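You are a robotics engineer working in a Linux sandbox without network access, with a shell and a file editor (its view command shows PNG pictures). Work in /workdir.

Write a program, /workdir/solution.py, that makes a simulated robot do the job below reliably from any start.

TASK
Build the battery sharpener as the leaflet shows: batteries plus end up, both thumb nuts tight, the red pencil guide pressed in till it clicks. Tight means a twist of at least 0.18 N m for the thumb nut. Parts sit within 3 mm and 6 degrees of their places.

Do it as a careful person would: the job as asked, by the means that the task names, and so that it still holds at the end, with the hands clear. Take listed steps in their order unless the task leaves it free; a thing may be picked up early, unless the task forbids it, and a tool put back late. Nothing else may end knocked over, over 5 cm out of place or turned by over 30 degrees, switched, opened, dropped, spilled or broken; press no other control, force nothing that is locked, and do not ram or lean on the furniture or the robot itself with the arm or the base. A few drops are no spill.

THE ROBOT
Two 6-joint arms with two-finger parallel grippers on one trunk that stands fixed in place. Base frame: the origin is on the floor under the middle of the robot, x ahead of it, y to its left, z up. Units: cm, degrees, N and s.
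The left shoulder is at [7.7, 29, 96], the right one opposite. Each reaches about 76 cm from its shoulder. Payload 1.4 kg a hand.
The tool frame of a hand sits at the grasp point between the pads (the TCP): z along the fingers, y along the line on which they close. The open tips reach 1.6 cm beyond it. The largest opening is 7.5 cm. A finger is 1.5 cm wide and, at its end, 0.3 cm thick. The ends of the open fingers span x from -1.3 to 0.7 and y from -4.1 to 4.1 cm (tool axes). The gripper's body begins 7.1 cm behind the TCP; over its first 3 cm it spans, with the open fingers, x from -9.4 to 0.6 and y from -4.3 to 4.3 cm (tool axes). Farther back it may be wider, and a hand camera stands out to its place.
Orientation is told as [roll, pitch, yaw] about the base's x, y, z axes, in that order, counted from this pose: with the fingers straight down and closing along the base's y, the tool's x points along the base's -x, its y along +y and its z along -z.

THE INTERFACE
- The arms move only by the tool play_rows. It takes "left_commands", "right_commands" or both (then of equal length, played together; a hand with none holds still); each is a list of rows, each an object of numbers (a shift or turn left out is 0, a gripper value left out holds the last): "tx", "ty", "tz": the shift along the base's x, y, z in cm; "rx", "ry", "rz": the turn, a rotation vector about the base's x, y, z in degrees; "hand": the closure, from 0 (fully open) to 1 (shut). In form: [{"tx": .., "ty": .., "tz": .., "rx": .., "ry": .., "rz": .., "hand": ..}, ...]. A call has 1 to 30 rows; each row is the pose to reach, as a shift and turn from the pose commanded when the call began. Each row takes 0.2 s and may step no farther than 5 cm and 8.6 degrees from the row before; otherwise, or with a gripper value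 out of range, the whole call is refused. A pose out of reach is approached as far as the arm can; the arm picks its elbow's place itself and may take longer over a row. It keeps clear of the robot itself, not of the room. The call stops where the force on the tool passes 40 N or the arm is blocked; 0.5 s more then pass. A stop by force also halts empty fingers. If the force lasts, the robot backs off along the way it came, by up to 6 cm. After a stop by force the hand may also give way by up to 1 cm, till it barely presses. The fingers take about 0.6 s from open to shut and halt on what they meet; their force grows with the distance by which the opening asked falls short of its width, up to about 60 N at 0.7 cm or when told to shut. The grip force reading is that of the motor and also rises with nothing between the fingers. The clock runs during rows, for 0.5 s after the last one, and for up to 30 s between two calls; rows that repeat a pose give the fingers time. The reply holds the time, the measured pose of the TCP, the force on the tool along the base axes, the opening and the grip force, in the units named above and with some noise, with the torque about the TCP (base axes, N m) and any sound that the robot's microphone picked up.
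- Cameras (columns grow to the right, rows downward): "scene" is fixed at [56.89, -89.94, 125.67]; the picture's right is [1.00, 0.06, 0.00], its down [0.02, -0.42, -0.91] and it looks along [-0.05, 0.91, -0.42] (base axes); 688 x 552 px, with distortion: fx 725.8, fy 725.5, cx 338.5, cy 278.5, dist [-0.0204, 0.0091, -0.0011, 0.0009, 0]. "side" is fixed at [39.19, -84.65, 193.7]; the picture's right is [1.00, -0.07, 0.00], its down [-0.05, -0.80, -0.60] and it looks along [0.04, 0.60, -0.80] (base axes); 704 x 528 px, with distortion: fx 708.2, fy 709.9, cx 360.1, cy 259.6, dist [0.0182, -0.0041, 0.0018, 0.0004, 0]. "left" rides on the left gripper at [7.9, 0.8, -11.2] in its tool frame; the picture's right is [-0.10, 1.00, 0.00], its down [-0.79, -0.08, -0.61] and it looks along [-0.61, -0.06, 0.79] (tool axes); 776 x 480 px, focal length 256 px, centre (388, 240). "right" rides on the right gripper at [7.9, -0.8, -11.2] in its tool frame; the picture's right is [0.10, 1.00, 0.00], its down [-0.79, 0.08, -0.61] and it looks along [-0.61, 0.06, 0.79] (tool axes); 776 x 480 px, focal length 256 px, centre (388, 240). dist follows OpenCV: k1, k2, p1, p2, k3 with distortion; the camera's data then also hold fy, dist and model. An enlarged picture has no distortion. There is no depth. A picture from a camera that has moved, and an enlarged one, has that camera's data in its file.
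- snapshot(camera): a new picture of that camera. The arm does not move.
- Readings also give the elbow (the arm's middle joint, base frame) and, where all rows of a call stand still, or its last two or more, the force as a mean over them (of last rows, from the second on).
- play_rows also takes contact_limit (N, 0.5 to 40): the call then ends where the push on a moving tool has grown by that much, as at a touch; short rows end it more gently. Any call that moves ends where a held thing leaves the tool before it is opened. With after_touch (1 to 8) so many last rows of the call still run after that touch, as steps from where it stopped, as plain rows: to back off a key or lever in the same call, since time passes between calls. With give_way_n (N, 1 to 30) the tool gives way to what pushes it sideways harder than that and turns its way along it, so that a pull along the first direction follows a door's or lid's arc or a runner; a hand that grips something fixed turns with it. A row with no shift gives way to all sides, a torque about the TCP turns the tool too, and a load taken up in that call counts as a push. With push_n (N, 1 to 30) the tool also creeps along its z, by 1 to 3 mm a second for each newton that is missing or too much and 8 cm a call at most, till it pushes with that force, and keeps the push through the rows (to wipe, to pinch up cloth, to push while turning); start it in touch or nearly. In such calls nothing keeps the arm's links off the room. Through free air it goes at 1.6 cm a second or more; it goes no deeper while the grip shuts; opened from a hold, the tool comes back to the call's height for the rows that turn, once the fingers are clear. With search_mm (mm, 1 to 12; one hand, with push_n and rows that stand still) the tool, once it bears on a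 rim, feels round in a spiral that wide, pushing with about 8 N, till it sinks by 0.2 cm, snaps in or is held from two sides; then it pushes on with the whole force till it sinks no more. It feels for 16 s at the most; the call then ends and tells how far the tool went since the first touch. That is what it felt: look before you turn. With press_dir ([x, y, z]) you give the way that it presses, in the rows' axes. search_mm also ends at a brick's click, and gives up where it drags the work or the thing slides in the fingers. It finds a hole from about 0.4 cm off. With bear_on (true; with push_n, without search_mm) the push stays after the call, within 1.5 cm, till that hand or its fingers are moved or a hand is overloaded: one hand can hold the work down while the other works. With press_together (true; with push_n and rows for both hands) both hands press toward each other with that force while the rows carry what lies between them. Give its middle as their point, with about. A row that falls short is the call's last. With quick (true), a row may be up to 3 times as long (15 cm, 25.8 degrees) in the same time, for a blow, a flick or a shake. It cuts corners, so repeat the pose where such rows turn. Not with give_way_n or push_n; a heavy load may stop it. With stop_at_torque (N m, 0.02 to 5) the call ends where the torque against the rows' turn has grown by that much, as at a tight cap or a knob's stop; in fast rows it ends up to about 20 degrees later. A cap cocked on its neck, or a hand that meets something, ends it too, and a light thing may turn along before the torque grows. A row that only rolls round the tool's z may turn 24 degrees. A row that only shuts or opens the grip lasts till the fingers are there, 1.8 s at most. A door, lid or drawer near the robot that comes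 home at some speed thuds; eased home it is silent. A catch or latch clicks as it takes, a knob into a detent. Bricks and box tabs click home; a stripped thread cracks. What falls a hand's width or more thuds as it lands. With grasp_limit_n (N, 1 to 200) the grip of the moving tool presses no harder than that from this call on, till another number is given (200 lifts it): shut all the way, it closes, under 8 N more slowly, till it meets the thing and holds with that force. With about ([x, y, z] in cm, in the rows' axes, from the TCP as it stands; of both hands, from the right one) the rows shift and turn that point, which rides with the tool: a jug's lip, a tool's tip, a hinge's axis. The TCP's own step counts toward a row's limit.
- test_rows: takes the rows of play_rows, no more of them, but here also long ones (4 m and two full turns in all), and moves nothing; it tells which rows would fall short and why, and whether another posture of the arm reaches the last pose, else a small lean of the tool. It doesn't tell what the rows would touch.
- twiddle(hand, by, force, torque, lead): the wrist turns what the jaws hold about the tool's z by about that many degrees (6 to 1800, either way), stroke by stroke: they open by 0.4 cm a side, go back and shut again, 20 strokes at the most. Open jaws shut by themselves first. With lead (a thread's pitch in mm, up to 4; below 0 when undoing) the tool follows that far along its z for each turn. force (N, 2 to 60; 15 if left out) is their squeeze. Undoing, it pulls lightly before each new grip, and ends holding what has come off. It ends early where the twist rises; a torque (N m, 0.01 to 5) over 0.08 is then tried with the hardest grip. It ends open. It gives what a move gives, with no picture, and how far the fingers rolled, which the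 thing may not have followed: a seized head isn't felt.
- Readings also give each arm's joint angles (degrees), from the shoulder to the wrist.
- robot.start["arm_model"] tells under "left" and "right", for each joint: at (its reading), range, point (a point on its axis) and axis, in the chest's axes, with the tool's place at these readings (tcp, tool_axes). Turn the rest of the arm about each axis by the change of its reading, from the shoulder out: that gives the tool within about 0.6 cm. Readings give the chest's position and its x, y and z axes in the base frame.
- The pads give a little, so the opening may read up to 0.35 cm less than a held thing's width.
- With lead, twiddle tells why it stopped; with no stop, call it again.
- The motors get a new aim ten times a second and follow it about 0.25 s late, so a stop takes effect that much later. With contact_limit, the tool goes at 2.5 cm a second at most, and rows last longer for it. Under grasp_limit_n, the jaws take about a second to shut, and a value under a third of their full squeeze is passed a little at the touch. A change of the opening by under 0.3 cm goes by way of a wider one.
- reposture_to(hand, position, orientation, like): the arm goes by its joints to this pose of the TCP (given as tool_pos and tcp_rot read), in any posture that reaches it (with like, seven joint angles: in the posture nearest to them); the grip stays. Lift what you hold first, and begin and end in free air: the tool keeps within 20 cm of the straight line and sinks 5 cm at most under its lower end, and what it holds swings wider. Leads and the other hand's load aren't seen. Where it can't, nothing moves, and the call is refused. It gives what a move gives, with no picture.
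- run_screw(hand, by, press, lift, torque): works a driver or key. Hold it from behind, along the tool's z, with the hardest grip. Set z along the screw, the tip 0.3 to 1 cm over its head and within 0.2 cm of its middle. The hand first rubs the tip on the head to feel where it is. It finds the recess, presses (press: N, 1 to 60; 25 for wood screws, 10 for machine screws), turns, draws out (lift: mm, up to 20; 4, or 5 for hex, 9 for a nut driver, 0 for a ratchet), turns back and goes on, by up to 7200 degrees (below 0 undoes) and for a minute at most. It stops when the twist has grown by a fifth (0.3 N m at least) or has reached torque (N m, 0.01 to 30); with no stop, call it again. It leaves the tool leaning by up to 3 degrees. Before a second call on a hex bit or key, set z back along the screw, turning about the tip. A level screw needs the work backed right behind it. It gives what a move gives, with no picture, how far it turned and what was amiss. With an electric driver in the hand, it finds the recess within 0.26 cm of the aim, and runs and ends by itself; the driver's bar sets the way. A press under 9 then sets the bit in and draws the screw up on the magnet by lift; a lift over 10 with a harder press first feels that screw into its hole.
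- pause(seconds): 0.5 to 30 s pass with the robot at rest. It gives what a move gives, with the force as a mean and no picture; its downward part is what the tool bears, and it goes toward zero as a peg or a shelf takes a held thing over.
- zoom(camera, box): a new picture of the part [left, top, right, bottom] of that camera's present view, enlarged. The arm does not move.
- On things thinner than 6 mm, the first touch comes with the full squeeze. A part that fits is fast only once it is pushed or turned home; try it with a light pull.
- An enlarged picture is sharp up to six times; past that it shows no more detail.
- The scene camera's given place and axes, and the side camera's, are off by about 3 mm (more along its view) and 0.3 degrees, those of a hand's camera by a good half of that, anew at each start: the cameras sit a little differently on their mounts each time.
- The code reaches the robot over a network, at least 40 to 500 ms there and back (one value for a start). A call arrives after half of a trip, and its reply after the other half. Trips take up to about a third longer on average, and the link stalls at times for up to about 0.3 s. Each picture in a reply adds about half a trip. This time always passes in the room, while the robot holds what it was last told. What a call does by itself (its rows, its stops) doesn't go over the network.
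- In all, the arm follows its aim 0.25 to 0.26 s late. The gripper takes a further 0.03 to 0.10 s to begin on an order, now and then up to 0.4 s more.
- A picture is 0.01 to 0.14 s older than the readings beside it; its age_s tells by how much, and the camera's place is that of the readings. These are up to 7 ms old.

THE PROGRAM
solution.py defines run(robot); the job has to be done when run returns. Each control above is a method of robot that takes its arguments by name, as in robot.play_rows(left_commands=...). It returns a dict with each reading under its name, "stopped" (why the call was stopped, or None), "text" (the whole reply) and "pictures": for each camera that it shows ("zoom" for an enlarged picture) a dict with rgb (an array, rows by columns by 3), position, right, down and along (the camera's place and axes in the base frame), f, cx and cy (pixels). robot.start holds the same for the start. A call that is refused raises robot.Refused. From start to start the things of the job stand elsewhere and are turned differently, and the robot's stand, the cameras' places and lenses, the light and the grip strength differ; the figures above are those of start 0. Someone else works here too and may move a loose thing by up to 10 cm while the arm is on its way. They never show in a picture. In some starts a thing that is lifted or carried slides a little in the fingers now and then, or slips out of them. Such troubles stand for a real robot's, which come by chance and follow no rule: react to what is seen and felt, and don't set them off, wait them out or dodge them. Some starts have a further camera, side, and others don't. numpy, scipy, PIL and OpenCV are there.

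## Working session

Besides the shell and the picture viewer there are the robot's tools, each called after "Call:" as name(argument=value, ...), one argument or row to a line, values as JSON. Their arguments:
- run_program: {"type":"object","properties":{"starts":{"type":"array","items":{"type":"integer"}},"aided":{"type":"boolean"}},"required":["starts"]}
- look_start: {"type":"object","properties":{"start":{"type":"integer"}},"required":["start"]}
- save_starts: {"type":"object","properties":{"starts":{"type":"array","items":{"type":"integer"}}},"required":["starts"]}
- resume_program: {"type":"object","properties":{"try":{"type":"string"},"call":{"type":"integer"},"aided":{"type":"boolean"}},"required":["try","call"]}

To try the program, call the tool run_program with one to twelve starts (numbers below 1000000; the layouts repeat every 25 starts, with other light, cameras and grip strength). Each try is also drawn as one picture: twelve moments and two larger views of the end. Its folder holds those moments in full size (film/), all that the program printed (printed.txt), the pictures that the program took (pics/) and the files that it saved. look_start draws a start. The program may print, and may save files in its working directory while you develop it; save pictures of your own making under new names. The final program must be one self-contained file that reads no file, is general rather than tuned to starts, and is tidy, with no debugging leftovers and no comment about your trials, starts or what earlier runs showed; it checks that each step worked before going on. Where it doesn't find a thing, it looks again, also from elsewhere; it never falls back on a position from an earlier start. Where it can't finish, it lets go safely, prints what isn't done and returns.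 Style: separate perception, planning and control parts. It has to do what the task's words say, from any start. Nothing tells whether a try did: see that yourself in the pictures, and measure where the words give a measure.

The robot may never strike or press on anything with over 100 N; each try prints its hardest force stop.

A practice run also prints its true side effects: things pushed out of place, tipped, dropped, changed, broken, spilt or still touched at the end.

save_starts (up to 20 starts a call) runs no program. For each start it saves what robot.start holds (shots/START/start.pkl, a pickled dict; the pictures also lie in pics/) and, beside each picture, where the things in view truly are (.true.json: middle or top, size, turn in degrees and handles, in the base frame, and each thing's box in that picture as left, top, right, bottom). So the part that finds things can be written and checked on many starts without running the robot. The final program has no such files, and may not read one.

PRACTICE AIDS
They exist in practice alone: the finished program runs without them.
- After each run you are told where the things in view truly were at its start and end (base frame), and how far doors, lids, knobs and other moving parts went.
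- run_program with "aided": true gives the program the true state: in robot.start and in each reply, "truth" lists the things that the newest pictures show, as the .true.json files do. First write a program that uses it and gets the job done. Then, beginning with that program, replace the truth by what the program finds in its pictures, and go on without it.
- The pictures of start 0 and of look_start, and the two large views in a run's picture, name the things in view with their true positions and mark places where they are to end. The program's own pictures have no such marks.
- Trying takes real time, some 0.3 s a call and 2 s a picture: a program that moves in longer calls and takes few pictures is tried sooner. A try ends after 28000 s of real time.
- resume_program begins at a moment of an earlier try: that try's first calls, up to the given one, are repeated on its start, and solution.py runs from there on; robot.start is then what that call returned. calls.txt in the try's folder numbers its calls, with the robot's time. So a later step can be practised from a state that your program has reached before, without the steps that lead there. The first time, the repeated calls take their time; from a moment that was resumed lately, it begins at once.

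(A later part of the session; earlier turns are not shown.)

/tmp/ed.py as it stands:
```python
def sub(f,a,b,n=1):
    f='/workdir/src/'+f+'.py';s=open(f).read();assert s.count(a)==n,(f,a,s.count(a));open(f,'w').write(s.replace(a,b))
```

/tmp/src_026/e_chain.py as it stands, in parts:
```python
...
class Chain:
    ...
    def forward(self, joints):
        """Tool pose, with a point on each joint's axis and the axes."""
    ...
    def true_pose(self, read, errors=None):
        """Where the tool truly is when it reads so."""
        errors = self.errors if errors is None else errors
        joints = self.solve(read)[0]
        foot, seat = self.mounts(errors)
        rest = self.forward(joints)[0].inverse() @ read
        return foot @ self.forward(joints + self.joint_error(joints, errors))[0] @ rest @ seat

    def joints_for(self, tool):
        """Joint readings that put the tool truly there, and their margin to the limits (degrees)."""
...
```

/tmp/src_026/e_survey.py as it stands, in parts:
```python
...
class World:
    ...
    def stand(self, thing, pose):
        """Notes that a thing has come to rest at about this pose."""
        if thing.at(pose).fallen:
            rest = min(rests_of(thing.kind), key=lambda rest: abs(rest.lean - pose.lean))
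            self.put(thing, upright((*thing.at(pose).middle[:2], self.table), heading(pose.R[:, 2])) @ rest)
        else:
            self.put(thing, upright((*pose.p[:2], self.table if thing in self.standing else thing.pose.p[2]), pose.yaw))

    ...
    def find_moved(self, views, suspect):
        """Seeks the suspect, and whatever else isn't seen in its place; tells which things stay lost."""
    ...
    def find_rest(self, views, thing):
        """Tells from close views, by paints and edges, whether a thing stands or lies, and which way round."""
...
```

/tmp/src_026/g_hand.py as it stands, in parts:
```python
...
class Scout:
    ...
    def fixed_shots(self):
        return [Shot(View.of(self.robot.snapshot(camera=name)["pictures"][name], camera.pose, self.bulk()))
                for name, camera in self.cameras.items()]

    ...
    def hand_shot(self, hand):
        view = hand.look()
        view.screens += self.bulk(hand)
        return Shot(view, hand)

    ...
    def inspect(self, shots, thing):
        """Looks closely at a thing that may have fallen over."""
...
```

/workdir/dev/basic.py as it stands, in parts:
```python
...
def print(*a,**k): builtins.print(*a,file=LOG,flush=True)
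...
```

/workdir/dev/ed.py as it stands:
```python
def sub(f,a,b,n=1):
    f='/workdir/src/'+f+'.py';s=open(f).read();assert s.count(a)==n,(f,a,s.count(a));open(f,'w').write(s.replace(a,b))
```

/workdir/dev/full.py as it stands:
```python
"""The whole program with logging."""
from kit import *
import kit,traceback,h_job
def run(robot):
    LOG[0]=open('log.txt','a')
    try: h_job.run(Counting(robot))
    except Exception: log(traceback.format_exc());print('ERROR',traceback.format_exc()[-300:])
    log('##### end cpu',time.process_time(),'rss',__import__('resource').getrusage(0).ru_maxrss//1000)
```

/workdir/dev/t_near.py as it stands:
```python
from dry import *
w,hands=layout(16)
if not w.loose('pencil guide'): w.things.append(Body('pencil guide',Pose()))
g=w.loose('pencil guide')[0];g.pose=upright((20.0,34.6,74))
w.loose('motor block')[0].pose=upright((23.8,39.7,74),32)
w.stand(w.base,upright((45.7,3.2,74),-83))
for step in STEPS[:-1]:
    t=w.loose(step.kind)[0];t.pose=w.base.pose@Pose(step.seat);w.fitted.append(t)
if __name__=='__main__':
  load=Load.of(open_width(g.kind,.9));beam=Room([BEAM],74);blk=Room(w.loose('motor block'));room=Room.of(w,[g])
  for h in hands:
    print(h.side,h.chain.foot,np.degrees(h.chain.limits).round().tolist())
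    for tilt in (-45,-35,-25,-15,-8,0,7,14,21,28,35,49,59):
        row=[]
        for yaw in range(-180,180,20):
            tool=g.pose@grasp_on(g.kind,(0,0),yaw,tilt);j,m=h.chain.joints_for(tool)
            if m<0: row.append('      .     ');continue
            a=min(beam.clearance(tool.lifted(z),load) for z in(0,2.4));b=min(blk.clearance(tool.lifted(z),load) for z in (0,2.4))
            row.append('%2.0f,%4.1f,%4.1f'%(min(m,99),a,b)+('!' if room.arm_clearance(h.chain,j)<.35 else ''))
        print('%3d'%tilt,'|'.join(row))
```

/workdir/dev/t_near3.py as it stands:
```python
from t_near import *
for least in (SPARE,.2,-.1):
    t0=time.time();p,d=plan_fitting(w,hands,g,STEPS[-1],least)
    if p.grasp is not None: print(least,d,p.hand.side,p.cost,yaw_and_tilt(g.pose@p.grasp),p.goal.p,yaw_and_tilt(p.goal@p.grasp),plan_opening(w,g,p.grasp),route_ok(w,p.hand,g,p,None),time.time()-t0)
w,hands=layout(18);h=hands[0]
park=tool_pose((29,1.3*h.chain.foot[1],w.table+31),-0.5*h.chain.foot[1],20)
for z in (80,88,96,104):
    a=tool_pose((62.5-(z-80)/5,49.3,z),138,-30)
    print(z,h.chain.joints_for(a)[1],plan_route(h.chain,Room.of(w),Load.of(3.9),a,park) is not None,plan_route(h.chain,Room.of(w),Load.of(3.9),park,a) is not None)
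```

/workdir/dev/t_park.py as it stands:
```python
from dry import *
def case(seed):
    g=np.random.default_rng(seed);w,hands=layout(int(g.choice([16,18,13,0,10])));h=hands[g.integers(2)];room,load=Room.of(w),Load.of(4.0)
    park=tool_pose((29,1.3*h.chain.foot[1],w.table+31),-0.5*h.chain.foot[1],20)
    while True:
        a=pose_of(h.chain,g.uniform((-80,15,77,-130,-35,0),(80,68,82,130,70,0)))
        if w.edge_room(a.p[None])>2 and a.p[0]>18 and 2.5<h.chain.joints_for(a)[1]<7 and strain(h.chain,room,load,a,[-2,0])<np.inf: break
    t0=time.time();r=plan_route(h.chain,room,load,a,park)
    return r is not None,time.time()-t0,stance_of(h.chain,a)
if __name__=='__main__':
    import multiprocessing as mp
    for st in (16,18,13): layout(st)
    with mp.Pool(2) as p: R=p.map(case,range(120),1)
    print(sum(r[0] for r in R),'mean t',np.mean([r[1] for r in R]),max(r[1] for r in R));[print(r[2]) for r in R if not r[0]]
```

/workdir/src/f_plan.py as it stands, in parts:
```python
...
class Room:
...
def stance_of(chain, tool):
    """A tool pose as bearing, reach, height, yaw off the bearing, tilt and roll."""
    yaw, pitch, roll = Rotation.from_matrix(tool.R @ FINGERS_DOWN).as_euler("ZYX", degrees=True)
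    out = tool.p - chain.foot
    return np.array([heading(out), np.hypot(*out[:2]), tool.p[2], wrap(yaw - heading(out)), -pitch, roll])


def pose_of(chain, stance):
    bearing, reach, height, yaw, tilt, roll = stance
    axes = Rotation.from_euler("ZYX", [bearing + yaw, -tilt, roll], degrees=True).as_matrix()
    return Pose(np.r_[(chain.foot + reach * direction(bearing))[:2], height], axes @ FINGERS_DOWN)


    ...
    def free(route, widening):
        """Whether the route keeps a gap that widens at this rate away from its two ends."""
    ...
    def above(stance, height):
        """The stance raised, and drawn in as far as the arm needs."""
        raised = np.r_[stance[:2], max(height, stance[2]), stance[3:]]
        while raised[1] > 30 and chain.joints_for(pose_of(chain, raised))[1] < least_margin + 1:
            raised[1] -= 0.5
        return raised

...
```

```bash
cd /workdir/dev; python3 - <<'E'
from ed import sub
sub('f_plan','''    def arch(first, last, widening):
        lowest = max(first[2], last[2])
        arches = ([first, above(first, lowest + rise), above(last, lowest + rise), last] for rise in range(0, 28, 3))
        return next((route for route in itertools.chain([[first, last]], arches) if free(route, widening)), None)
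''','''    def ways(first, last):
        """Straight, over ever higher arches, and evenly by the joints."""
        yield [first, last]
        for height in max(first[2], last[2]) + np.arange(0, 28, 3):
            yield [first, above(first, height), above(last, height), last]
        postures = np.linspace(*(chain.joints_for(pose_of(chain, stance))[0] for stance in (first, last)), 9)[1:-1]
        yield [first, *(stance_of(chain, chain.true_pose(chain.forward(joints)[0])) for joints in postures), last]

    def arch(first, last, widening):
        return next((route for route in ways(first, last) if free(route, widening)), None)
''')
sub('g_hand','''    def inspect(self, shots, thing):
        """Looks closely at a thing that may have fallen over."""
''','''    def inspect(self, shots, thing):
        """Looks closely at a thing that may have fallen over; tells whether it is there at all."""
''')
sub('g_hand','''        self.world.find_rest([shot.view for shot in close], thing)
''','''        shots += close
        there = self.world.find_rest([shot.view for shot in close], thing)
''')
sub('g_hand','''self.world.things) for shot in close])  # dev
        shots += close
''','''self.world.things) for shot in close])  # dev
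        return there
''')
sub('g_hand','''            lost = world.find_moved([shot.view for shot in shots], suspect)
            if not lost and not world.missing:
                break
        for thing in world.standing:
            if thing.fallen or (thing is suspect and thing.kind in FALLEN):
                self.inspect(shots, thing)
''','''            before = {thing: thing.pose for thing in world.things}
            lost = world.find_moved([shot.view for shot in shots], suspect)
            for thing in world.standing:
                doubtful = thing.fallen or (thing is suspect and thing.kind in FALLEN)
                if doubtful and thing not in lost + inspected:
                    if self.inspect(shots, thing):
                        inspected.append(thing)
                    else:
                        world.stand(thing, before[thing])
                        lost.append(thing)
            if not lost and not world.missing:
                break
''')
sub('g_hand','''        shots, lost = self.fixed_shots() + [self.hand_shot(hand) for hand in self.hands], [suspect] if suspect else []
''','''        shots = self.fixed_shots() + [self.hand_shot(hand) for hand in self.hands]
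        lost, inspected = [suspect] if suspect else [], []
''')
sub('e_survey','''        """Tells from close views, by paints and edges, whether a thing stands or lies, and which way round."""''','''        """Finds from close views, by paints and edges, how a thing stands or lies; tells whether they show it at all."""''')
sub('e_survey','''        if max(scores, default=0) > 2 * PRESENT:
            self.put(thing, poses[np.argmax(scores)])
''','''        there = max(scores, default=0) > 2 * PRESENT
        if there:
            self.put(thing, poses[np.argmax(scores)])
        return there
''')
E
timeout 550 python3 t_park.py; python3 t_near3.py; grep -h "seek\|rest \|doubt\|AGAIN" ../runs/026_start1[0345]/log.txt | cut -c1-170
```

```text
120 mean t 0.16762145360310873 3.3988535404205322
0.2 False left 3.71451494135522 (-40.0, -14.999999999999998) [46. 21. 74.] (40.0, -14.999999999999996) 3.8  6.3667192459106445
-0.1 False left 3.71451494135522 (-40.0, -14.999999999999998) [46. 21. 74.] (40.0, -14.999999999999996) 3.8  7.246248245239258
80 -0.0227694193039234 True True
88 3.7994404790881626 True True
96 -1.0324581134550108 True True
104 -9.495909575303465 True True
[2154 c514] doubt hood 0.62 4.15
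[2159 c514] seek hood 0.00 -> 0.83 [ 56.4  -39.9   73.96] [ 56.   -46.    73.96] -100.00
[2167 c514] AGAIN [] [] [226, 227, 228, 229]
[2026 c505] doubt battery 0.45 4.20
[2027 c505] seek battery 0.00 -> 0.46 [ 54.17 -26.36  73.75] [ 53.   -27.5   73.75] 0.00
[2030 c505] seek battery 90.00 -> 0.69 [ 54.17 -26.36  73.75] [ 53.   -27.5   73.75] -120.00
[2070 c520] seek battery 0.00 -> 0.47 [ 53.   -27.5   73.75] [ 53.   -27.5   73.75] 0.00
[2072 c520] seek battery 90.00 -> 0.69 [ 53.   -27.5   73.75] [ 53.   -27.5   73.75] -120.00
[2073 c520] rest battery 90.00 -120.00 [ 53.   -27.5   75.06] 1.42 [0.74 0.67 0.72 0.65 0.65]
[2074 c520] rest battery 90.00 60.00 [ 53.   -27.5   75.06] 1.18 [0.72 0.65 0.68 0.63 0.38]
[2086 c520] AGAIN [] [] [218, 219, 220, 221]
[ 759 c142] doubt drive gear 0.57 3.99
[ 761 c142] seek drive gear 0.00 -> 0.88 [38.21  9.02 73.88] [39.   16.5  73.88] 0.00
[ 763 c142] seek drive gear 127.00 -> 0.83 [38.21  9.02 73.88] [39.   16.   73.88] 0.00
[ 801 c157] seek drive gear 0.00 -> 0.86 [39.   16.5  73.88] [39.   16.5  73.88] 0.00
[ 803 c157] seek drive gear 127.00 -> 0.79 [39.   16.5  73.88] [39.   17.   73.88] 40.00
[ 804 c157] rest drive gear 0.00 0.00 [39.   16.5  75.63] 1.64 [0.67 0.83 0.74 0.75 0.75]
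[ 804 c157] rest drive gear 127.00 40.00 [39.   17.   75.33] 0.91 [0.2  0.18 0.12 0.16 0.19]
[ 805 c157] rest drive gear 127.00 -140.00 [39.   17.   75.33] 0.82 [0.19 0.15 0.13 0.19 0.26]
[ 826 c157] AGAIN [] [] [48, 49, 50, 51]
[ 759 c148] doubt spacer 0.64 3.52
[ 761 c148] seek spacer 0.00 -> 0.76 [50.49 18.71 73.97] [59.5  18.5  73.97] 0.00
[ 763 c148] seek spacer 90.00 -> 0.74 [50.49 18.71 73.97] [59.5  18.5  73.97] 90.00
[ 800 c163] seek spacer 0.00 -> 0.89 [59.5  18.5  73.97] [59.   18.5  73.97] 0.00
[ 801 c163] seek spacer 90.00 -> 0.83 [59.5  18.5  73.97] [59.5  18.5  73.97] -60.00
[ 802 c163] rest spacer 0.00 0.00 [59.   18.5  74.97] 1.70 [0.73 0.81 0.73 0.76 0.76]
[ 803 c163] rest spacer 90.00 -60.00 [59.5  18.5  74.67] 1.18 [0.24 0.22 0.16 0.45 0.49]
[ 804 c163] rest spacer 90.00 120.00 [59.5  18.5  74.67] 1.13 [0.35 0.25 0.15 0.26 0.28]
[ 826 c163] AGAIN [] [] [55, 56, 57, 58]
```

```bash
cd /workdir; ls; wc -l src/*; cat solution.py; ls runs | tail -20; cat dev/build.py
```

```text
dev
log.txt
pics
runs
shots
solution.py
src
start0
      0 src/__pycache__
    105 src/a_geometry.py
    259 src/b_models.py
    277 src/c_vision.py
    228 src/d_detect.py
     94 src/e_chain.py
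    268 src/e_survey.py
    550 src/f_plan.py
    346 src/g_hand.py
    553 src/h_job.py
      6 src/head.txt
   2686 total
import sys;sys.path.insert(0,'/workdir/dev')
from full import *
023_start8
023_start9
024_start0
024_start1
024_start10
024_start11
024_start12
024_start2
024_start6
024_start9
025_start0
025_start4
026_start10
026_start13
026_start14
026_start15
026_start16
026_start17
026_start18
026_start19
#!/usr/bin/env python3
"""Joins the parts into one program."""
import re,sys
parts='a_geometry b_models c_vision d_detect e_chain e_survey f_plan g_hand h_job'.split()
out=[open('/workdir/src/head.txt').read().rstrip('\n')]
for i,p in enumerate(parts):
    lines=[l.rstrip('\n') for l in open('/workdir/src/%s.py'%p) if not re.match(r'from [a-h]_\w+ import \*',l) and not l.rstrip().endswith('# dev')]
    out.append(('\n\n' if i else '\n')+'\n'.join(lines).strip('\n'))
open(sys.argv[1],'w').write('\n'.join(out)+'\n')wc: src/__pycache__: Is a directory
```

```bash
cd /workdir; cat dev/dry.py; cat dev/full.py; cat src/head.txt
```

```text
"""Dry run of the planner: dry.py start[:seed] ...  (seed: the layout is shifted and turned a little, things are nudged)"""
from kit import *
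from h_job import *
def layout(st):
    f='/tmp/lay%d.pkl'%st
    if not os.path.exists(f):
        r=Fake(st);w=World();hands=[Hand(r,s,w) for s in ('left','right')];sc=Scout(r,w,hands)
        views=[View.of(p,None,sc.bulk() if n in('scene','side') else sc.bulk([h for h in hands if h.side==n][0])) for n,p in r.start['pictures'].items()]
        w.table_edges=find_table(views,74);w.things=bodies_of(truth_of(st))
        m=w.loose('motor')[0];blk=Body('motor block',upright((*m.pose.p[:2],74),10));blk.riders=[m];w.things.append(blk)
        w.find_missing(views)
        pickle.dump((w.table_edges,[(b.kind,b.pose.p,b.pose.yaw,b.pose.R) for b in w.things]),open(f,'wb'))
    edges,T=pickle.load(open(f,'rb'))
    r=Fake(st);w=World();w.table_edges=edges;w.things=[Body(k,Pose(p,R)) for k,p,y,R in T]
    for a,b in (('motor block','motor'),('leaflet',"leaflet's foot")):
        if w.loose(a): w.loose(a)[0].riders=w.loose(b)
    return w,[Hand(r,s,w) for s in ('left','right')]
def route_ok(w,h,thing,plan,step):
    grasp=thing.pose@plan.grasp;k=thing.kind;out=''
    park=tool_pose((29,1.3*h.chain.foot[1],w.table+31),-0.5*h.chain.foot[1],20)
    if plan_route(h.chain,Room.of(w),Load.of(plan_opening(w,thing,plan.grasp)),park,grasp.lifted(approach_height(k))) is None: out+='!in'
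    held=Body(k,plan.grasp.inverse())
    goal=(plan.goal@plan.grasp).lifted(step.gates[0]+1.5 if step else lift_height(k))
    if plan_route(h.chain,Room.of(w,w.group(thing)),Load.of(2*GRIPS[k].radius,held),grasp.lifted(lift_height(k)),goal) is None: out+='!carry'
    return out
def dry(arg):
    st,*seed=map(int,arg.split(':'));w,hands=layout(st);out=[];t0=time.time()
    if seed:
        g=np.random.default_rng(seed[0]);mv=Pose().moved(np.r_[g.normal(0,3),g.normal(0,5),0,0,0,np.radians(g.normal(0,8))],np.array([50,0,0.]))
        for t in w.standing: w.put(t,mv@t.pose)
        n=w.table_edges[:,:2]@mv.R[:2,:2].T;w.table_edges=np.c_[n,w.table_edges[:,2]-n@mv.p[:2]]
    for step in STEPS:
        if not w.loose(step.kind): out.append('NO '+step.kind);w.things.append(Body(step.kind,w.base.pose@Pose(step.seat)));w.fitted.append(w.things[-1]);continue
        move=None if w.fitted_as('motor') else plan_base_move(w,hands,25 if w.fitted_as('cutter head') else 3)
        if move:
            out.append('BASE(%.0f,%.0f,%.0f)'%(*move.goal.p[:2],move.goal.yaw)+route_ok(w,move.hand,w.base,move,None));w.stand(w.base,move.goal)
        thing=w.loose(step.kind)[0];tag=step.kind.split()[0][:4]
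        for _ in range(4):
            for least in (SPARE,.2,-.1):
                plan,direct=plan_fitting(w,hands,thing,step,least)
                if plan.grasp is not None: break
                tag+='~'
            if plan.grasp is None:
                tag+=' FAIL@%.1f'%min(np.linalg.norm((thing.pose((*GRIPS[thing.kind].axes[0],0))-h.chain.foot)[:2]) for h in hands);break
            tag+=':%s%.0f/%.0f'%(plan.hand.side[0],yaw_and_tilt(plan.grasp)[1],plan.cost)+route_ok(w,plan.hand,thing,plan,step if direct else None)
            if direct: break
            w.stand(thing,plan.goal)
        thing.pose=w.base.pose@Pose(step.seat);w.fitted.append(thing)
        if step.kind=='thumb nut':
            h=nut_hand(w,hands,thing);t,a,b=plan_strokes(w,h,thing);tag+='(%s%d,%d)'%(h.side[0],t,a-b)
        out.append(tag)
    print(arg,'%.0fs'%(time.time()-t0),*out,flush=True)
if __name__=='__main__':
    import multiprocessing as mp
    with mp.Pool(2) as p: p.map(dry,sys.argv[1:],1)
"""The whole program with logging."""
from kit import *
import kit,traceback,h_job
def run(robot):
    LOG[0]=open('log.txt','a')
    try: h_job.run(Counting(robot))
    except Exception: log(traceback.format_exc());print('ERROR',traceback.format_exc()[-300:])
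    log('##### end cpu',time.process_time(),'rss',__import__('resource').getrusage(0).ru_maxrss//1000)
"""Builds the battery sharpener.

The parts are found with all cameras, and the hands' errors are measured on them. Then each part
is taken up, lined up with its seat by the hand's camera, worked down and checked. The thumb nuts
are run down and tightened against a torque stop, and the pencil guide is pressed till it clicks.
"""
```

```bash
cd /workdir; python3 dev/build.py /tmp/sol_test.py && python3 -c "
import importlib.util,sys
s=importlib.util.spec_from_file_location('s','/tmp/sol_test.py');m=importlib.util.module_from_spec(s);s.loader.exec_module(m);print('ok')"; wc /tmp/sol_test.py; nproc; cd dev; time timeout 560 python3 dry.py 16 18 0 4 13 7 16:1 3
```

```text
ok
  2656  16163 137561 /tmp/sol_test.py
2
18 208s BASE(40,9,-90) idle:l-29/3:l-8/4 driv:l7/0 spac:l14/2 spac:l14/3 spac:l0/5 gear:l7/1 cutt:l7/0 moto:l7/7 shav:r28/2 ring:r28/3 batt:r14/1 batt:r35/4 hood:l67/6:l14/3 thum:r42/7(l7,160) thum~~~ FAIL@72.2(l7,160) penc:l-29/2:l0/2
16 256s idle:l-22/2:l-8/4 driv:l7/0 spac:l14/2 spac:l21/4 spac:r14/4 gear:l14/3 cutt:l28/1 moto:l14/7 shav:r28/2 ring:r28/3 batt:r42/1:r14/1 batt:r7/1 hood:r67/5:l21/4 thum:r35/4(l28,120) thum:r56/2:r14/2(l7,160) penc~:l-15/3:l14/1
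0 259s BASE(40,4,-90) idle:l-8/4 driv:r14/0 spac:r21/2 spac:r14/3 spac:l-22/3:r14/3 gear:l7/2 cutt:r21/1 moto:l7/7 shav:r21/1 ring:r21/2 batt:l28/0:l7/0 batt:l42/1:l7/1 hood:r63/4:l14/4 thum:r28/3(l7,160) thum:r56/2:r7/2(l7,160) penc:l-22/2:l7/1
4 221s BASE(38,6,-90) idle:r0/3 driv:r14/0 spac:l14/2 spac:l14/3 spac:l0/5 gear:l7/1 cutt:r21/1 moto:l7/7 shav:r21/1 ring:r28/3 batt:r14/1 batt:r28/3 hood:r59/4:l14/3 thum:r28/3(l7,160) thum:r56/2:r7/2(l7,160) penc:l-29/2:l7/1
real	9m20.016s
user	0m0.529s
sys	0m0.082s
```

```bash
cd /workdir; cat src/h_job.py
```

```text
from g_hand import *
# ======================================================================================
# Control: taking parts up and fitting them
# ======================================================================================

STANDING = (1.0, 1.0, 0.4, 0.008, 0.008, 0.1)  # how far a thing on the table may seem off its known pose
GRIPPED = (0.25, 0.12, 0.25, 0.012, 0.06, 0.02)  # and a held one, in the tool's axes
SEATED = (0.06, 0.06, 0.15, 0.012, 0.012, 0.01)  # and a fitted one, on the base
FITTED = (0.1, 0.1, 0.3, 0.03, 0.03, 0.03)  # and one that has just been let go there
FIRST_SEEN = (0.5, 0.5, 0.4, 0.02, 0.02, 0.03)  # and the base, to a hand that has just come
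ANCHORED = (0.3, 0.3, 0.3, 0.004, 0.004, 0.02)  # and to one that has seen it from there before
IN_HOLE = (0.08, 0.08, 0.3, 0.003, 0.003, 0.003)  # and a rod, in its hole in the hood
GOOD_SIGHT, FAINT_SIGHT = 0.42, 0.28  # shares of a model's edges that a picture shows
SEATED_WITHIN = 0.45
# Twists on a nut (N m); those that are read include about 0.05 of joint friction.
SNUG, TIGHT_READ, TIGHT_STOP = 0.13, 0.28, 0.26
THREAD_DEGREES = 3600
TRIES = 5


def alignment(part, target, turned):
    """The move that brings a part onto the target; a round part keeps its own turn."""
    if turned:
        return target @ part.inverse()
    return Pose().moved(np.r_[target.p - part.p, np.cross(part.R[:, 2], target.R[:, 2])], part.p)


class Builder:
    def __init__(self, robot):
        self.robot, self.world = robot, World()
        self.hands = [Hand(robot, side, self.world) for side in ("left", "right")]
        self.scout = Scout(robot, self.world, self.hands)
        self.anchor = None

    def make_way_for(self, hand):
        for other in self.hands:
            if other is not hand:
                other.park()

    # ---- looking closely

    def check_standing(self, hand, thing, radius):
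        """The pose in which the hand's camera sees a thing that stands on the table."""
        view = hand.look(np.vstack([thing.corners + shift for shift in radius * np.r_[np.eye(3)[:2], -np.eye(3)[:2]]]))
        seen = sight([view], [thing], self.world.bodies([thing]), STANDING, radius)
        log("standing", thing.kind, "q", seen.quality, seen.count, "shift", seen.pose.p - thing.pose.p, "lean", seen.pose.lean, show("stand " + thing.kind, view, [thing.at(seen.pose)], self.world.bodies([thing])))  # dev
        if seen.quality < GOOD_SIGHT:
            raise Setback(f"the {thing.kind} isn't where it was", thing)
        self.world.stand(thing, seen.pose)
        return seen.pose

    def check_held(self, hand, thing, view, radius=0.0):
        """Measures how the thing lies in the hand."""
        body = hand.held.at(hand.pose @ hand.held.pose)
        others = self.world.bodies(self.world.group(thing))
        spread = information_of(GRIPPED, hand.pose.R)
        seen = sight([view], [body], others, spread, radius)
        for slide in (0.5, 1.0, 1.5) if seen.quality < 0.6 else ():
            slid = sight([view], [body.at(body.pose.lifted(-slide))], others, spread, radius)
            seen = slid if slid.quality > seen.quality + 0.1 else seen
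        held = hand.pose.inverse() @ seen.pose
        log("held", thing.kind, "q", seen.quality, seen.count, "change", hand.held.pose.twist_to(held) * [1, 1, 1, 57, 57, 57], "pinch", held((*GRIPS[thing.kind].axes[0], 1.5)), show("held " + thing.kind, view, [body.at(seen.pose)], others))  # dev
        if seen.quality < FAINT_SIGHT:
            raise Setback(f"the {thing.kind} isn't in the hand")
        hand.held = body.at(held)
        return seen.pose

    def held_corners(self, hand):
        return hand.pose(hand.held.corners)

    # ---- taking up and setting down

    def pick(self, plan, thing):
        hand, kind = plan.hand, thing.kind
        grasp = thing.pose @ plan.grasp
        self.make_way_for(hand)
        hand.open(plan_opening(self.world, thing, plan.grasp))
        over = grasp.lifted(approach_height(kind))
        hand.travel(plan_vantage(self.world, hand, thing, over))
        was, pose = thing.pose, self.check_standing(hand, thing, 1.2)
        grasp = alignment(was, pose, kind in TURNED_PARTS) @ grasp
        hand.travel(grasp.lifted(approach_height(kind)))
        hand.reach(grasp, contact_limit=GENTLE)
        if unseen_share(self.world, hand, grasp, thing) < 0.4:
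            was, pose = pose, self.check_standing(hand, thing, 0.3)
            grasp = alignment(was, pose, kind in TURNED_PARTS) @ grasp
            hand.move(hand.aimed.shifted(grasp.p - hand.pose.p), rest=1, contact_limit=GENTLE)
        self.close_on(hand, thing, pose)
        hand.move(grasp.lifted(lift_height(kind)), step=0.5, rest=1)
        if unseen_share(self.world, hand, grasp, thing) < 0.4:
            self.check_held(hand, thing, hand.look(self.held_corners(hand)), 0.5)

    def close_on(self, hand, thing, pose):
        """Grips a thing that is at this pose between the fingers."""
        hand.shut(GRIPS[thing.kind].force)
        if not hand.spans(thing.at(pose)):
            hand.let_go(approach_height(thing.kind))
            raise Setback(f"the grip on the {thing.kind} missed", thing)
        hand.held = Body(thing.kind, hand.pose.inverse() @ pose)

    def carried_to(self, hand, plan, height):
        """The tool's pose with the held thing upright, this high over the plan's goal."""
        tool = (plan.goal @ plan.grasp).lifted(height)
        return alignment(tool @ hand.held.pose, plan.goal.lifted(height), hand.held.kind in TURNED_PARTS) @ tool

    def lower_and_let_go(self, hand, thing, depth):
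        hand.move(hand.aimed.lifted(-depth - max(0, hand.aimed.p[2] - hand.pose.p[2])), step=0.25, rest=1, contact_limit=GENTLE)
        self.world.stand(thing, hand.pose @ hand.held.pose)
        hand.let_go(approach_height(thing.kind))

    def set_down(self, plan, thing):
        hand, height = plan.hand, lift_height(thing.kind)
        hand.travel(self.carried_to(hand, plan, height), thing)
        part = self.check_held(hand, thing, hand.look(self.held_corners(hand)), 0.5)
        hand.move(alignment(part, plan.goal.lifted(height - 0.8), thing.kind in TURNED_PARTS) @ hand.aimed)
        self.lower_and_let_go(hand, thing, height - 0.6)
        self.check_standing(hand, thing, 0.8)

    def put_back(self, plan, thing):
        """Empties the hand after a setback: the thing goes back to where it stood, else to a free spot."""
        world, hand = self.world, plan.hand
        spots = free_spots(world, thing, [thing.pose.yaw], lambda spot: np.linalg.norm(spot.p - thing.pose.p))
        for spot in itertools.chain([thing.pose], itertools.islice(spots, 3)):
            if hand.held is None:
                return
            part = hand.pose @ hand.held.pose
            if hand.slipped:
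                if np.linalg.norm((part.p - thing.pose.p)[:2]) > 1:
                    world.lose(thing, part)
                return hand.let_go(2)
            with contextlib.suppress(Setback):
                if thing.kind in STEP_OF and np.abs(world.base.pose.inverse()(part.p)[:2] / (10, 5)).max() < 1:
                    rise = world.table + max(s.seat[2] + s.gates[0] for s in STEPS if s.kind == thing.kind) + 1 - part.p[2]
                    hand.sink(hand.aimed, -max(rise, 0), 24, contact_limit=GENTLE)
                self.set_down(plan._replace(goal=spot), thing)
        if hand.held:
            self.lower_and_let_go(hand, thing, self.held_corners(hand)[:, 2].min() - world.table)

    def carry(self, plan, thing, deliver):
        """Takes a thing up and has it delivered; the hand is empty afterwards, whatever happens."""
        try:
            self.pick(plan, thing)
            deliver(plan, thing)
        except Setback as setback:
            log("SETBACK", setback)  # dev
            plan.hand.bad_poses.append(plan.hand.pose)
            setback.suspect = setback.suspect or thing
            self.put_back(plan, thing)
            raise

    # ---- fitting

    def check_seat(self, hand, thing, step):
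        """Where the held thing and its seat are, as one picture of each shows them."""
        world = self.world
        base, held = world.base, hand.held.at(hand.pose @ hand.held.pose)
        world.put(base, self.anchor or base.pose)
        frame = world.frame
        wide = hand.look(np.vstack([frame[0].corners, held.corners]))
        close = hand.look(np.vstack([held.corners, base.pose(np.add(step.seat, UP * (step.gates[0] - 1.5)))]))
        part = self.check_held(hand, thing, close, 0.5)
        others = [*world.bodies([*frame, thing]), held.at(part)]
        afar = self.scout.views_from_afar(held.at(part), base.corners) if thing.kind == "hood" else []  # it hides the base
        seen = sight([wide, close, *afar], frame, others, ANCHORED if self.anchor else FIRST_SEEN, 0.8)
        log("frame q", seen.quality, seen.count, "shift", frame[0].pose.twist_to(seen.pose) * [1, 1, 1, 57, 57, 57], show("seat", wide, [b.at(seen.pose @ frame[0].pose.inverse() @ b.pose) for b in frame], others))  # dev
        if seen.quality < FAINT_SIGHT + 0.04:
            raise Setback("the base isn't where it was", base)
        world.put(base, seen.pose @ frame[0].pose.inverse() @ base.pose)
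        seat = base.pose @ Pose(step.seat)
        for mate in world.fitted_as(step.mate):
            rest = [*world.bodies([mate, thing]), held.at(part)]
            guide = sight([close, wide], [mate], rest, SEATED) if mate not in frame[:1] else seen
            if guide.quality > GOOD_SIGHT:
                entry = seat(UP * step.gates[0])
                shift = (guide.pose @ (base.pose @ Pose(STEP_OF[mate.kind].seat, base.pose.R.T @ mate.pose.R)).inverse())(entry) - entry
                seat = seat.shifted(shift * (1, 1, 0))
                log("mate q", guide.quality, guide.count, "shift", shift, show("mate", close, [mate.at(guide.pose)], rest))  # dev
        off = seat.inverse() @ part  # dev
        log("OFF", off.p, "lean", off.lean, "yaw", off.yaw)  # dev
        return part, seat

    def line_up(self, hand, thing, step, height):
        """Brings the held thing over its seat; tells how high over it the thing then is."""
        turned = thing.kind in TURNED_PARTS
        probes = np.array([(x - step.seat[0], y, thing.height - 1.6) for x, y in RODS] if turned else [(0, 0, 0)])
        for gain in (1.0, 0.7, 0.5, 0.5, 0.0):
            part, seat = self.check_seat(hand, thing, step)
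            off = seat.inverse() @ part
            miss = np.linalg.norm((off(probes) - probes)[:, :2], axis=1).max()
            if not gain or (miss < 0.1 and abs(off.p[2] - height) < 0.25 and off.lean < 1.0):
                return off.p[2]
            better = alignment(part, seat @ Pose(UP * height), turned) @ hand.aimed
            hand.settle(hand.aimed.moved(hand.aimed.twist_to(better) * (gain if miss < 0.3 else 1.0)))

    def feel_round(self, hand, thing):
        """Dabs the held thing down at spots and turns round the present one; tells whether it sank in."""
        pivot, level = (hand.pose @ hand.held.pose)((*GRIPS[thing.kind].axes[0], 0)), hand.pose.p[2]
        start = hand.aimed.lifted(hand.pressing)
        turning = 0.5 if thing.kind in TURNED_PARTS else plan_rocking(self.world, hand, thing, pivot, 15)
        for dab in range(1, 13):
            twist = np.r_[0.08 * np.sqrt(dab - 1) * direction(137.5 * dab) - 0.3 * UP, UP * np.radians(turning) * np.sin(dab)]
            spot, free = start.moved(twist, pivot), hand.aimed.lifted(start.p[2] + 0.35 - hand.aimed.p[2])
            hand.sink(spot, 0.3, 16, (0.17, 0.45)[dab % 2], 2.0, pivot, [free, *hand.line(free, spot.lifted(0.6), 1.0), spot.lifted(0.3)],
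                      contact_limit=GENTLE)
            if hand.pose.p[2] < level - 0.25:
                log("DAB", dab)  # dev
                return True
        return False

    def height_over_seat(self, hand, thing, step):
        part, seat = self.check_seat(hand, thing, step)
        return (seat.inverse() @ part).p[2]

    def work_down(self, hand, thing, step, height, target, pace):
        """Lowers the held thing from this height over its seat to the target, feeling round where it bears on something.

        Tells how high the thing then is.
        """
        for _ in range(4):
            if height < target + 0.3:
                break
            depth = height - target + 0.1 - hand.pressing
            hand.sink(hand.aimed, depth, int(np.clip(6 + depth / pace, 10, 30)), contact_limit=GENTLE)
            height = self.height_over_seat(hand, thing, step)
            if height > target + 0.3 and (hand.stopped or hand.pressing > 0.15):
                log("STUCK", 1, height)  # dev
                sank = self.feel_round(hand, thing)
                height = self.height_over_seat(hand, thing, step)
                if not sank:
                    break
        return height

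    def pass_gates(self, plan, thing, step):
        """Lines the held thing up and takes it down to where it is let go; tells how far short of that it stays."""
        hand = plan.hand
        self.anchor = None
        height = self.line_up(hand, thing, step, step.gates[0] + 0.4)
        self.anchor = self.world.base.pose
        for gate in step.gates:
            if height > gate + 1.2:
                height = self.work_down(hand, thing, step, height, gate + 0.5, 0.3)
            if thing.kind == "hood" and gate < step.gates[0] and height < gate + 1.2:
                height = self.line_up(hand, thing, step, gate + 0.4)
            target = max(gate - 0.7, plan.drop)
            height = self.work_down(hand, thing, step, height, target, 0.08)
            if height > target + 0.3:
                return height - plan.drop
        return self.work_down(hand, thing, step, height, plan.drop, 0.25) - plan.drop

    def lead_in(self, plan, thing, step):
        hand = plan.hand
        for _ in range(3):
            short = self.pass_gates(plan, thing, step)
            if short < (0.6 if thing.kind == "hood" else 0.3):
                return
            log("STUCK", 9, short)  # dev
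            self.draw_up(hand, step.gates[0] + 0.7 - plan.drop - short + hand.pressing)
        raise Setback(f"the {thing.kind} doesn't go in")

    def draw_up(self, hand, rise):
        hand.sink(hand.aimed, -rise, int(np.clip(4 * rise, 8, 30)), contact_limit=GENTLE)
        hand.settle(hand.aimed)

    def release(self, plan, thing, step):
        """Lets go of a thing on its seat."""
        hand, world = plan.hand, self.world
        part, seat = hand.pose @ hand.held.pose, world.base.pose @ Pose(step.seat)
        thing.pose = seat if thing.kind in TURNED_PARTS else alignment(part, seat, False) @ part
        world.fitted.append(thing)
        if thing.kind in ("thumb nut", "pencil guide"):
            thing.pose = thing.pose.lifted(plan.drop)
        if thing.kind == "thumb nut":
            hand.swing(thing.pose.p, -np.clip(wrap(yaw_and_tilt(hand.aimed)[0] - plan_strokes(world, hand, thing)[2]), 0, 60))
        hand.let_go(max(approach_height(thing.kind), step.gates[0] + 1 - plan.drop - GRIPS[thing.kind].floor))

    def check_fitted(self, hand, thing):
        """How far over its place on the base a thing is seen, once it has been let go."""
        world = self.world
        frame = [body for body in world.frame if body is not thing] or [world.base]
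        for attempt in range(2):
            wide, close = hand.look(np.vstack([frame[0].corners, thing.corners])), hand.look(thing.corners)
            under = sight([wide], frame, world.bodies(frame), FIRST_SEEN, 0.8)
            if under.quality > GOOD_SIGHT:
                world.put(world.base, under.pose @ frame[0].pose.inverse() @ world.base.pose)
            seen = max((sight([close], [thing.at(thing.pose.lifted(rise))], world.bodies([thing]), FITTED, 0.3)
                        for rise in (0, 0.7, 1.5)), key=lambda one: one.quality)
            log("AFTER", thing.kind, under.quality, seen.quality, seen.count, seen.pose.p - thing.pose.p, show("after", close, [thing.at(seen.pose)], world.bodies([thing])))  # dev
            rise = seen.pose.p[2] - thing.pose.p[2]
            if seen.quality > GOOD_SIGHT and (rise < SEATED_WITHIN or attempt):
                return rise
            if not attempt:
                hand.travel(plan_vantage(world, hand, thing, hand.aimed.lifted(2)))
        raise Setback(f"the {thing.kind} isn't seen in its place", thing)

    def insert(self, plan, thing):
        hand, world = plan.hand, self.world
        step, origin = STEPS[len(world.fitted)], thing.pose
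        hand.travel(self.carried_to(hand, plan, step.gates[0] + 1.5), thing)
        hand.settle((self.carried_to(hand, plan, step.gates[0] + 0.9) @ hand.pose.inverse()) @ hand.aimed)
        for tries_left in (2, 1, 0):
            try:
                self.lead_in(plan, thing, step)
            except Setback:  # what slips out of the hand here may well have dropped onto its seat
                if not hand.slipped:
                    raise
            held, grip = hand.held, hand.pose
            self.release(plan, thing, step)
            rise = self.check_fitted(hand, thing)
            if rise < SEATED_WITHIN or thing.kind in ("hood", "thumb nut", "pencil guide"):
                return world.stand(world.base, world.base.pose)
            if tries_left:
                part = thing.pose.lifted(rise)
                grasp = alignment(grip @ held.pose, part, thing.kind in TURNED_PARTS) @ grip
                hand.open(open_width(thing.kind, 0.5))
                hand.travel(grasp.lifted(approach_height(thing.kind)))
                hand.reach(grasp, contact_limit=GENTLE)
                self.close_on(hand, thing, part)
                world.fitted.pop().pose = origin
                self.draw_up(hand, step.gates[0] + 0.7 - rise)
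        raise Setback(f"the {thing.kind} doesn't stay on its seat", thing)

    def rod_shortfall(self, hand, hood):
        """By how much, at worst, the rods stand less far out of the hood than they do when it lies flush."""
        world, view = self.world, hand.look(hood.corners)
        seen = sight([view], [hood], world.bodies([hood, world.base]), FIRST_SEEN, 1.0)
        if seen.quality < GOOD_SIGHT:
            raise Setback("the hood isn't where it was", world.base)
        world.stand(world.base, seen.pose @ hood.pose.inverse() @ world.base.pose)
        shortfalls = []
        for rod in RODS:
            flush = seen.pose @ Pose((*rod, hood.shape.solids[1].z1))
            tip = max((sight([view], [Body("rod's tip", flush.lifted(-short))], [hood.at(seen.pose)], IN_HOLE)
                       for short in (0, 0.3)), key=lambda one: one.quality)
            plain = tip.quality > GOOD_SIGHT and tip.count > 20
            shortfalls.append(flush.p[2] - tip.pose.p[2] if plain else 0.2 * seen.pose.lean)
            log("BED", plain, tip.quality, tip.count, shortfalls[-1], "lean", seen.pose.lean, show("bed", view, [hood.at(seen.pose), Body("rod's tip", tip.pose)]))  # dev
        return max(shortfalls), seen.pose

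    def bed_down(self):
        """Works the hood past the shoulders of the rods, if it has come to rest on them."""
        hood = self.world.fitted[-1]
        plan = plan_regrasp(self.world, self.hands, hood)
        if plan.grasp is None:
            raise Setback("no hand can reach the hood", self.world.base)
        hand = plan.hand
        self.make_way_for(hand)
        hand.open(open_width(hood.kind))
        for sway in (0.3, 0.45, 0.25, 0.5, 0.35):
            hand.travel((hood.pose @ plan.grasp).lifted(5.5))
            shortfall, pose = self.rod_shortfall(hand, hood)
            if shortfall < 0.19:
                return
            hand.reach(upright(pose.p, pose.yaw) @ plan.grasp, contact_limit=GENTLE)
            hand.shut(GRIPS[hood.kind].force)
            raised = hand.aimed.lifted(0.6)
            hand.sink(raised, 1.1, 30, sway, 1.0, pose((*GRIPS[hood.kind].axes[0], 0)), [raised] * 2)
            hand.move(hand.pose)
            hand.let_go(approach_height(hood.kind))
        raise Setback("the hood doesn't lie flush")

    def centre_on(self, hand, thing, grasp):
        """Looks at a fitted round thing, and brings the tool to this pose relative to it."""
        view = hand.look(thing.corners)
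        seen = sight([view], [thing], self.world.bodies([thing]), (0.3, 0.3, 0.3, 0.01, 0.01, 0.1), 0.6)
        log("centre", seen.quality, seen.pose.p - thing.pose.p, show("centre", view, [thing.at(seen.pose)]))  # dev
        if seen.quality < GOOD_SIGHT:
            raise Setback(f"the {thing.kind} isn't where it was", thing)
        thing.pose = upright(seen.pose.p, seen.pose.yaw)
        hand.move((upright(seen.pose.p) @ grasp @ hand.pose.inverse()) @ hand.aimed, step=0.4, rest=1, contact_limit=GENTLE)

    def take_nut(self, hand, nut):
        """Brings the open hand over a nut on its rod; tells the grasp at which a stroke begins and the stroke's degrees."""
        tilt, first, last = plan_strokes(self.world, hand, nut)
        log("strokes", tilt, first, last)  # dev
        if first - last < 30:
            raise Setback("no room to turn the nut")
        grasp = grasp_on(nut.kind, (0, 0), first, tilt)
        hand.open(open_width(nut.kind))
        hand.travel((upright(nut.pose.p) @ grasp).lifted(2.5))
        self.centre_on(hand, nut, grasp.lifted(1.0))
        return grasp, first - last

    def twist_nut(self, hand, nut, degrees):
        """Turns the gripped nut slowly while bearing down, so that the base stays; tells whether it took the full twist."""
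        hand.move(hand.aimed.lifted(-1.2), step=0.3, rest=1)
        angles = np.cumsum([0.7] * 8 + [2.5] * 22)
        arc = [hand.aimed.moved(np.radians([0, 0, 0, 0, 0, -angle]), nut.pose.p) for angle in angles[angles < degrees]]
        hand.play(arc, stop_at_torque=TIGHT_STOP)
        tight, twist = "torque" in (hand.stopped or "") or hand.torque[2] > TIGHT_READ, hand.torque[2]
        log("TWIST", tight, twist, hand.stopped)  # dev
        hand.move(hand.pose)
        return tight, twist

    def screw_down(self, hand, nut, snug=False):
        """Runs a nut down its thread stroke by stroke, and tightens it; tells how many strokes that took."""
        grasp, stroke = self.take_nut(hand, nut)
        tries = 6
        for count in range(1, int(THREAD_DEGREES / stroke) + tries):
            self.centre_on(hand, nut, grasp)
            if np.linalg.norm((hand.aimed.p - hand.pose.p)[:2]) > 0.7:
                raise Setback("the hand doesn't get to the nut", nut)
            hand.shut(60 if snug else GRIPS[nut.kind].force)
            if not hand.spans(nut):
                raise Setback("the grip on the nut missed", nut)
            if snug:
                tight, twist = self.twist_nut(hand, nut, stroke)
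                if tight:
                    hand.let_go(3)
                    return count
                snug, tries = twist > SNUG, tries - 1
            else:
                snug = not hand.swing(nut.pose.p, -stroke, sink=0.04, stop_at_torque=0.15) or hand.torque[2] > SNUG
            hand.open(open_width(nut.kind))
            hand.swing(nut.pose.p, wrap(yaw_and_tilt(grasp)[0] - yaw_and_tilt(hand.aimed)[0]))
            if tries <= 0 and snug:
                break
        raise Setback("the nut doesn't get tight")

    def tighten(self, nut, snug=False):
        hand = nut_hand(self.world, self.hands, nut)
        self.make_way_for(hand)
        return self.screw_down(hand, nut, snug)

    def go_over_nuts(self):
        """Tries the nuts in turn till both are tight at once: either may have drawn the hood down from under the other."""
        strokes = []
        for nut in 3 * self.world.fitted_as("thumb nut"):
            strokes.append(self.tighten(nut, snug=True))
            if strokes[-2:] == [1, 1]:
                return
        raise Setback("the nuts don't stay tight")

    def press_home(self):
        """Presses on the pencil guide with the shut fingertips till it clicks, and then firmly."""
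        world, guide = self.world, self.world.fitted[-1]
        hand, tips = plan_press(world, self.hands, guide)
        self.make_way_for(hand)
        hand.open(0.0)
        hand.travel((upright(guide.pose.p) @ tips).lifted(2.5))
        for most in (3.0, 3.6):
            self.centre_on(hand, guide, tips.lifted(1.0))
            self.centre_on(hand, guide, tips.lifted(0.3))
            hand.hang, clicks = hand.pose.p[2] - hand.aimed.p[2], hand.clicks
            while hand.move(hand.aimed.lifted(-0.5), step=0.2, rest=2) and hand.pressing < (1.4 if hand.clicks > clicks else most):
                if hand.pose.p[2] < guide.pose.p[2]:
                    break
            hand.move(hand.pose.lifted(2.5))
            guide.pose = world.base.pose @ Pose(STEPS[-1].seat)
            log("CLICK", hand.clicks - clicks)  # dev
            if self.check_fitted(hand, guide) < (SEATED_WITHIN if hand.clicks > clicks else 0.12):
                return
        raise Setback("the pencil guide doesn't click in", guide)

    # ---- the whole job

    def make_room_for(self, thing):
        """Moves a part that keeps the hands from a thing; tells whether there was one that could be moved."""
        neighbour, move = plan_clearing(self.world, self.hands, thing)
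        if move:
            log("== clear", neighbour.kind, move.goal.p, move.hand.side, move.cost)  # dev
            self.carry(move, neighbour, self.set_down)
        return move is not None

    def stand_up(self, thing):
        for _ in range(6):
            if not thing.fallen:
                return
            plan = plan_righting(self.world, self.hands, thing)
            if plan:
                log("== right", thing.kind, plan.goal.p, plan.goal.lean, plan.hand.side, plan.cost, np.round(yaw_and_tilt(thing.pose @ plan.grasp)), np.round(yaw_and_tilt(plan.goal @ plan.grasp)))  # dev
                self.carry(plan, thing, self.set_down)
            elif not self.make_room_for(thing):
                break
        raise Setback(f"the {thing.kind} doesn't get upright", thing)

    def fit_next(self):
        world = self.world
        step = STEPS[len(world.fitted)]
        if not world.loose(step.kind):
            raise Setback(f"the {step.kind} can't be found")
        for thing in world.standing:
            self.stand_up(thing)
        move = None if world.fitted_as("motor") else plan_base_move(world, self.hands, 25 if world.fitted_as("cutter head") else 3)
        if move:
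            log("== base to", move.goal.p, move.goal.yaw, move.hand.side, move.cost, yaw_and_tilt(world.base.pose @ move.grasp))  # dev
            self.carry(move, world.base, self.set_down)
        thing = world.loose(step.kind)[0]
        gaps = [SPARE, 0.2, -0.1]
        for _ in range(8):
            plan, direct = plan_fitting(world, self.hands, thing, step, gaps[0])
            if plan.grasp is None:
                if gaps[0] == SPARE or not self.make_room_for(thing):
                    gaps.pop(0)
                if not gaps:
                    break
                continue
            log("==", step.kind, "direct" if direct else plan.goal.p, plan.hand.side, plan.cost, np.round(yaw_and_tilt(thing.pose @ plan.grasp)), np.round(yaw_and_tilt(plan.goal @ plan.grasp)), plan.drop)  # dev
            self.carry(plan, thing, self.insert if direct else self.set_down)
            if direct:
                return
        raise Setback(f"no hand can bring the {step.kind} to its place", thing)

    def tasks(self):
        """The job's tasks in their order: what each is, its action, and how many parts are to be on the base before it."""
        yield "find the parts", self.scout.survey, 0
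        for count, step in enumerate(STEPS):
            yield f"fit the {step.kind}", self.fit_next, count
            if step.kind == "hood":
                yield "bed the hood down", self.bed_down, count + 1
            if step.kind == "thumb nut":
                yield "tighten that thumb nut", lambda: self.tighten(self.world.fitted[-1]), count + 1
            if step is STEP_OF["thumb nut"]:
                yield "try both thumb nuts", self.go_over_nuts, count + 1
        yield "press the pencil guide in", self.press_home, len(STEPS)

    def withdraw(self):
        """Takes both hands away from the work."""
        for hand in sorted(self.hands, key=lambda hand: hand.pose.p[2]):
            with contextlib.suppress(Setback):
                if hand.closure == 1:
                    hand.open(hand.opening + 1)
                if hand.pose.p[2] < self.world.table + 20:
                    hand.move(hand.pose.lifted(2.5), contact_limit=GENTLE)
                hand.park()
                hand.open(MOST_OPEN)

    def build(self):
        """Works through the tasks, looking round anew after each setback; tells what is left undone, and why."""
        tasks, at, setbacks = list(self.tasks()), 0, Counter()
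        while at < len(tasks):
            try:
                log("########", tasks[at][0])  # dev
                tasks[at][1]()
                at += 1
            except Setback as setback:
                log("SETBACK!", setback)  # dev
                setbacks[at] += 1
                self.withdraw()
                if setbacks[at] >= TRIES:
                    return [name for name, _, _ in tasks[at:]], setback
                if at:
                    with contextlib.suppress(Setback):
                        self.scout.look_again(setback.suspect)
                    while tasks[at][2] > len(self.world.fitted):
                        at -= 1
                    at += tasks[at][1] == self.fit_next and tasks[at][2] < len(self.world.fitted)
        self.withdraw()
        return [], None


def run(robot):
    undone, reason = Builder(robot).build()
    print(f"Stopped, as {reason}. Not done: {'; '.join(undone)}." if undone else "The sharpener is built.")
```

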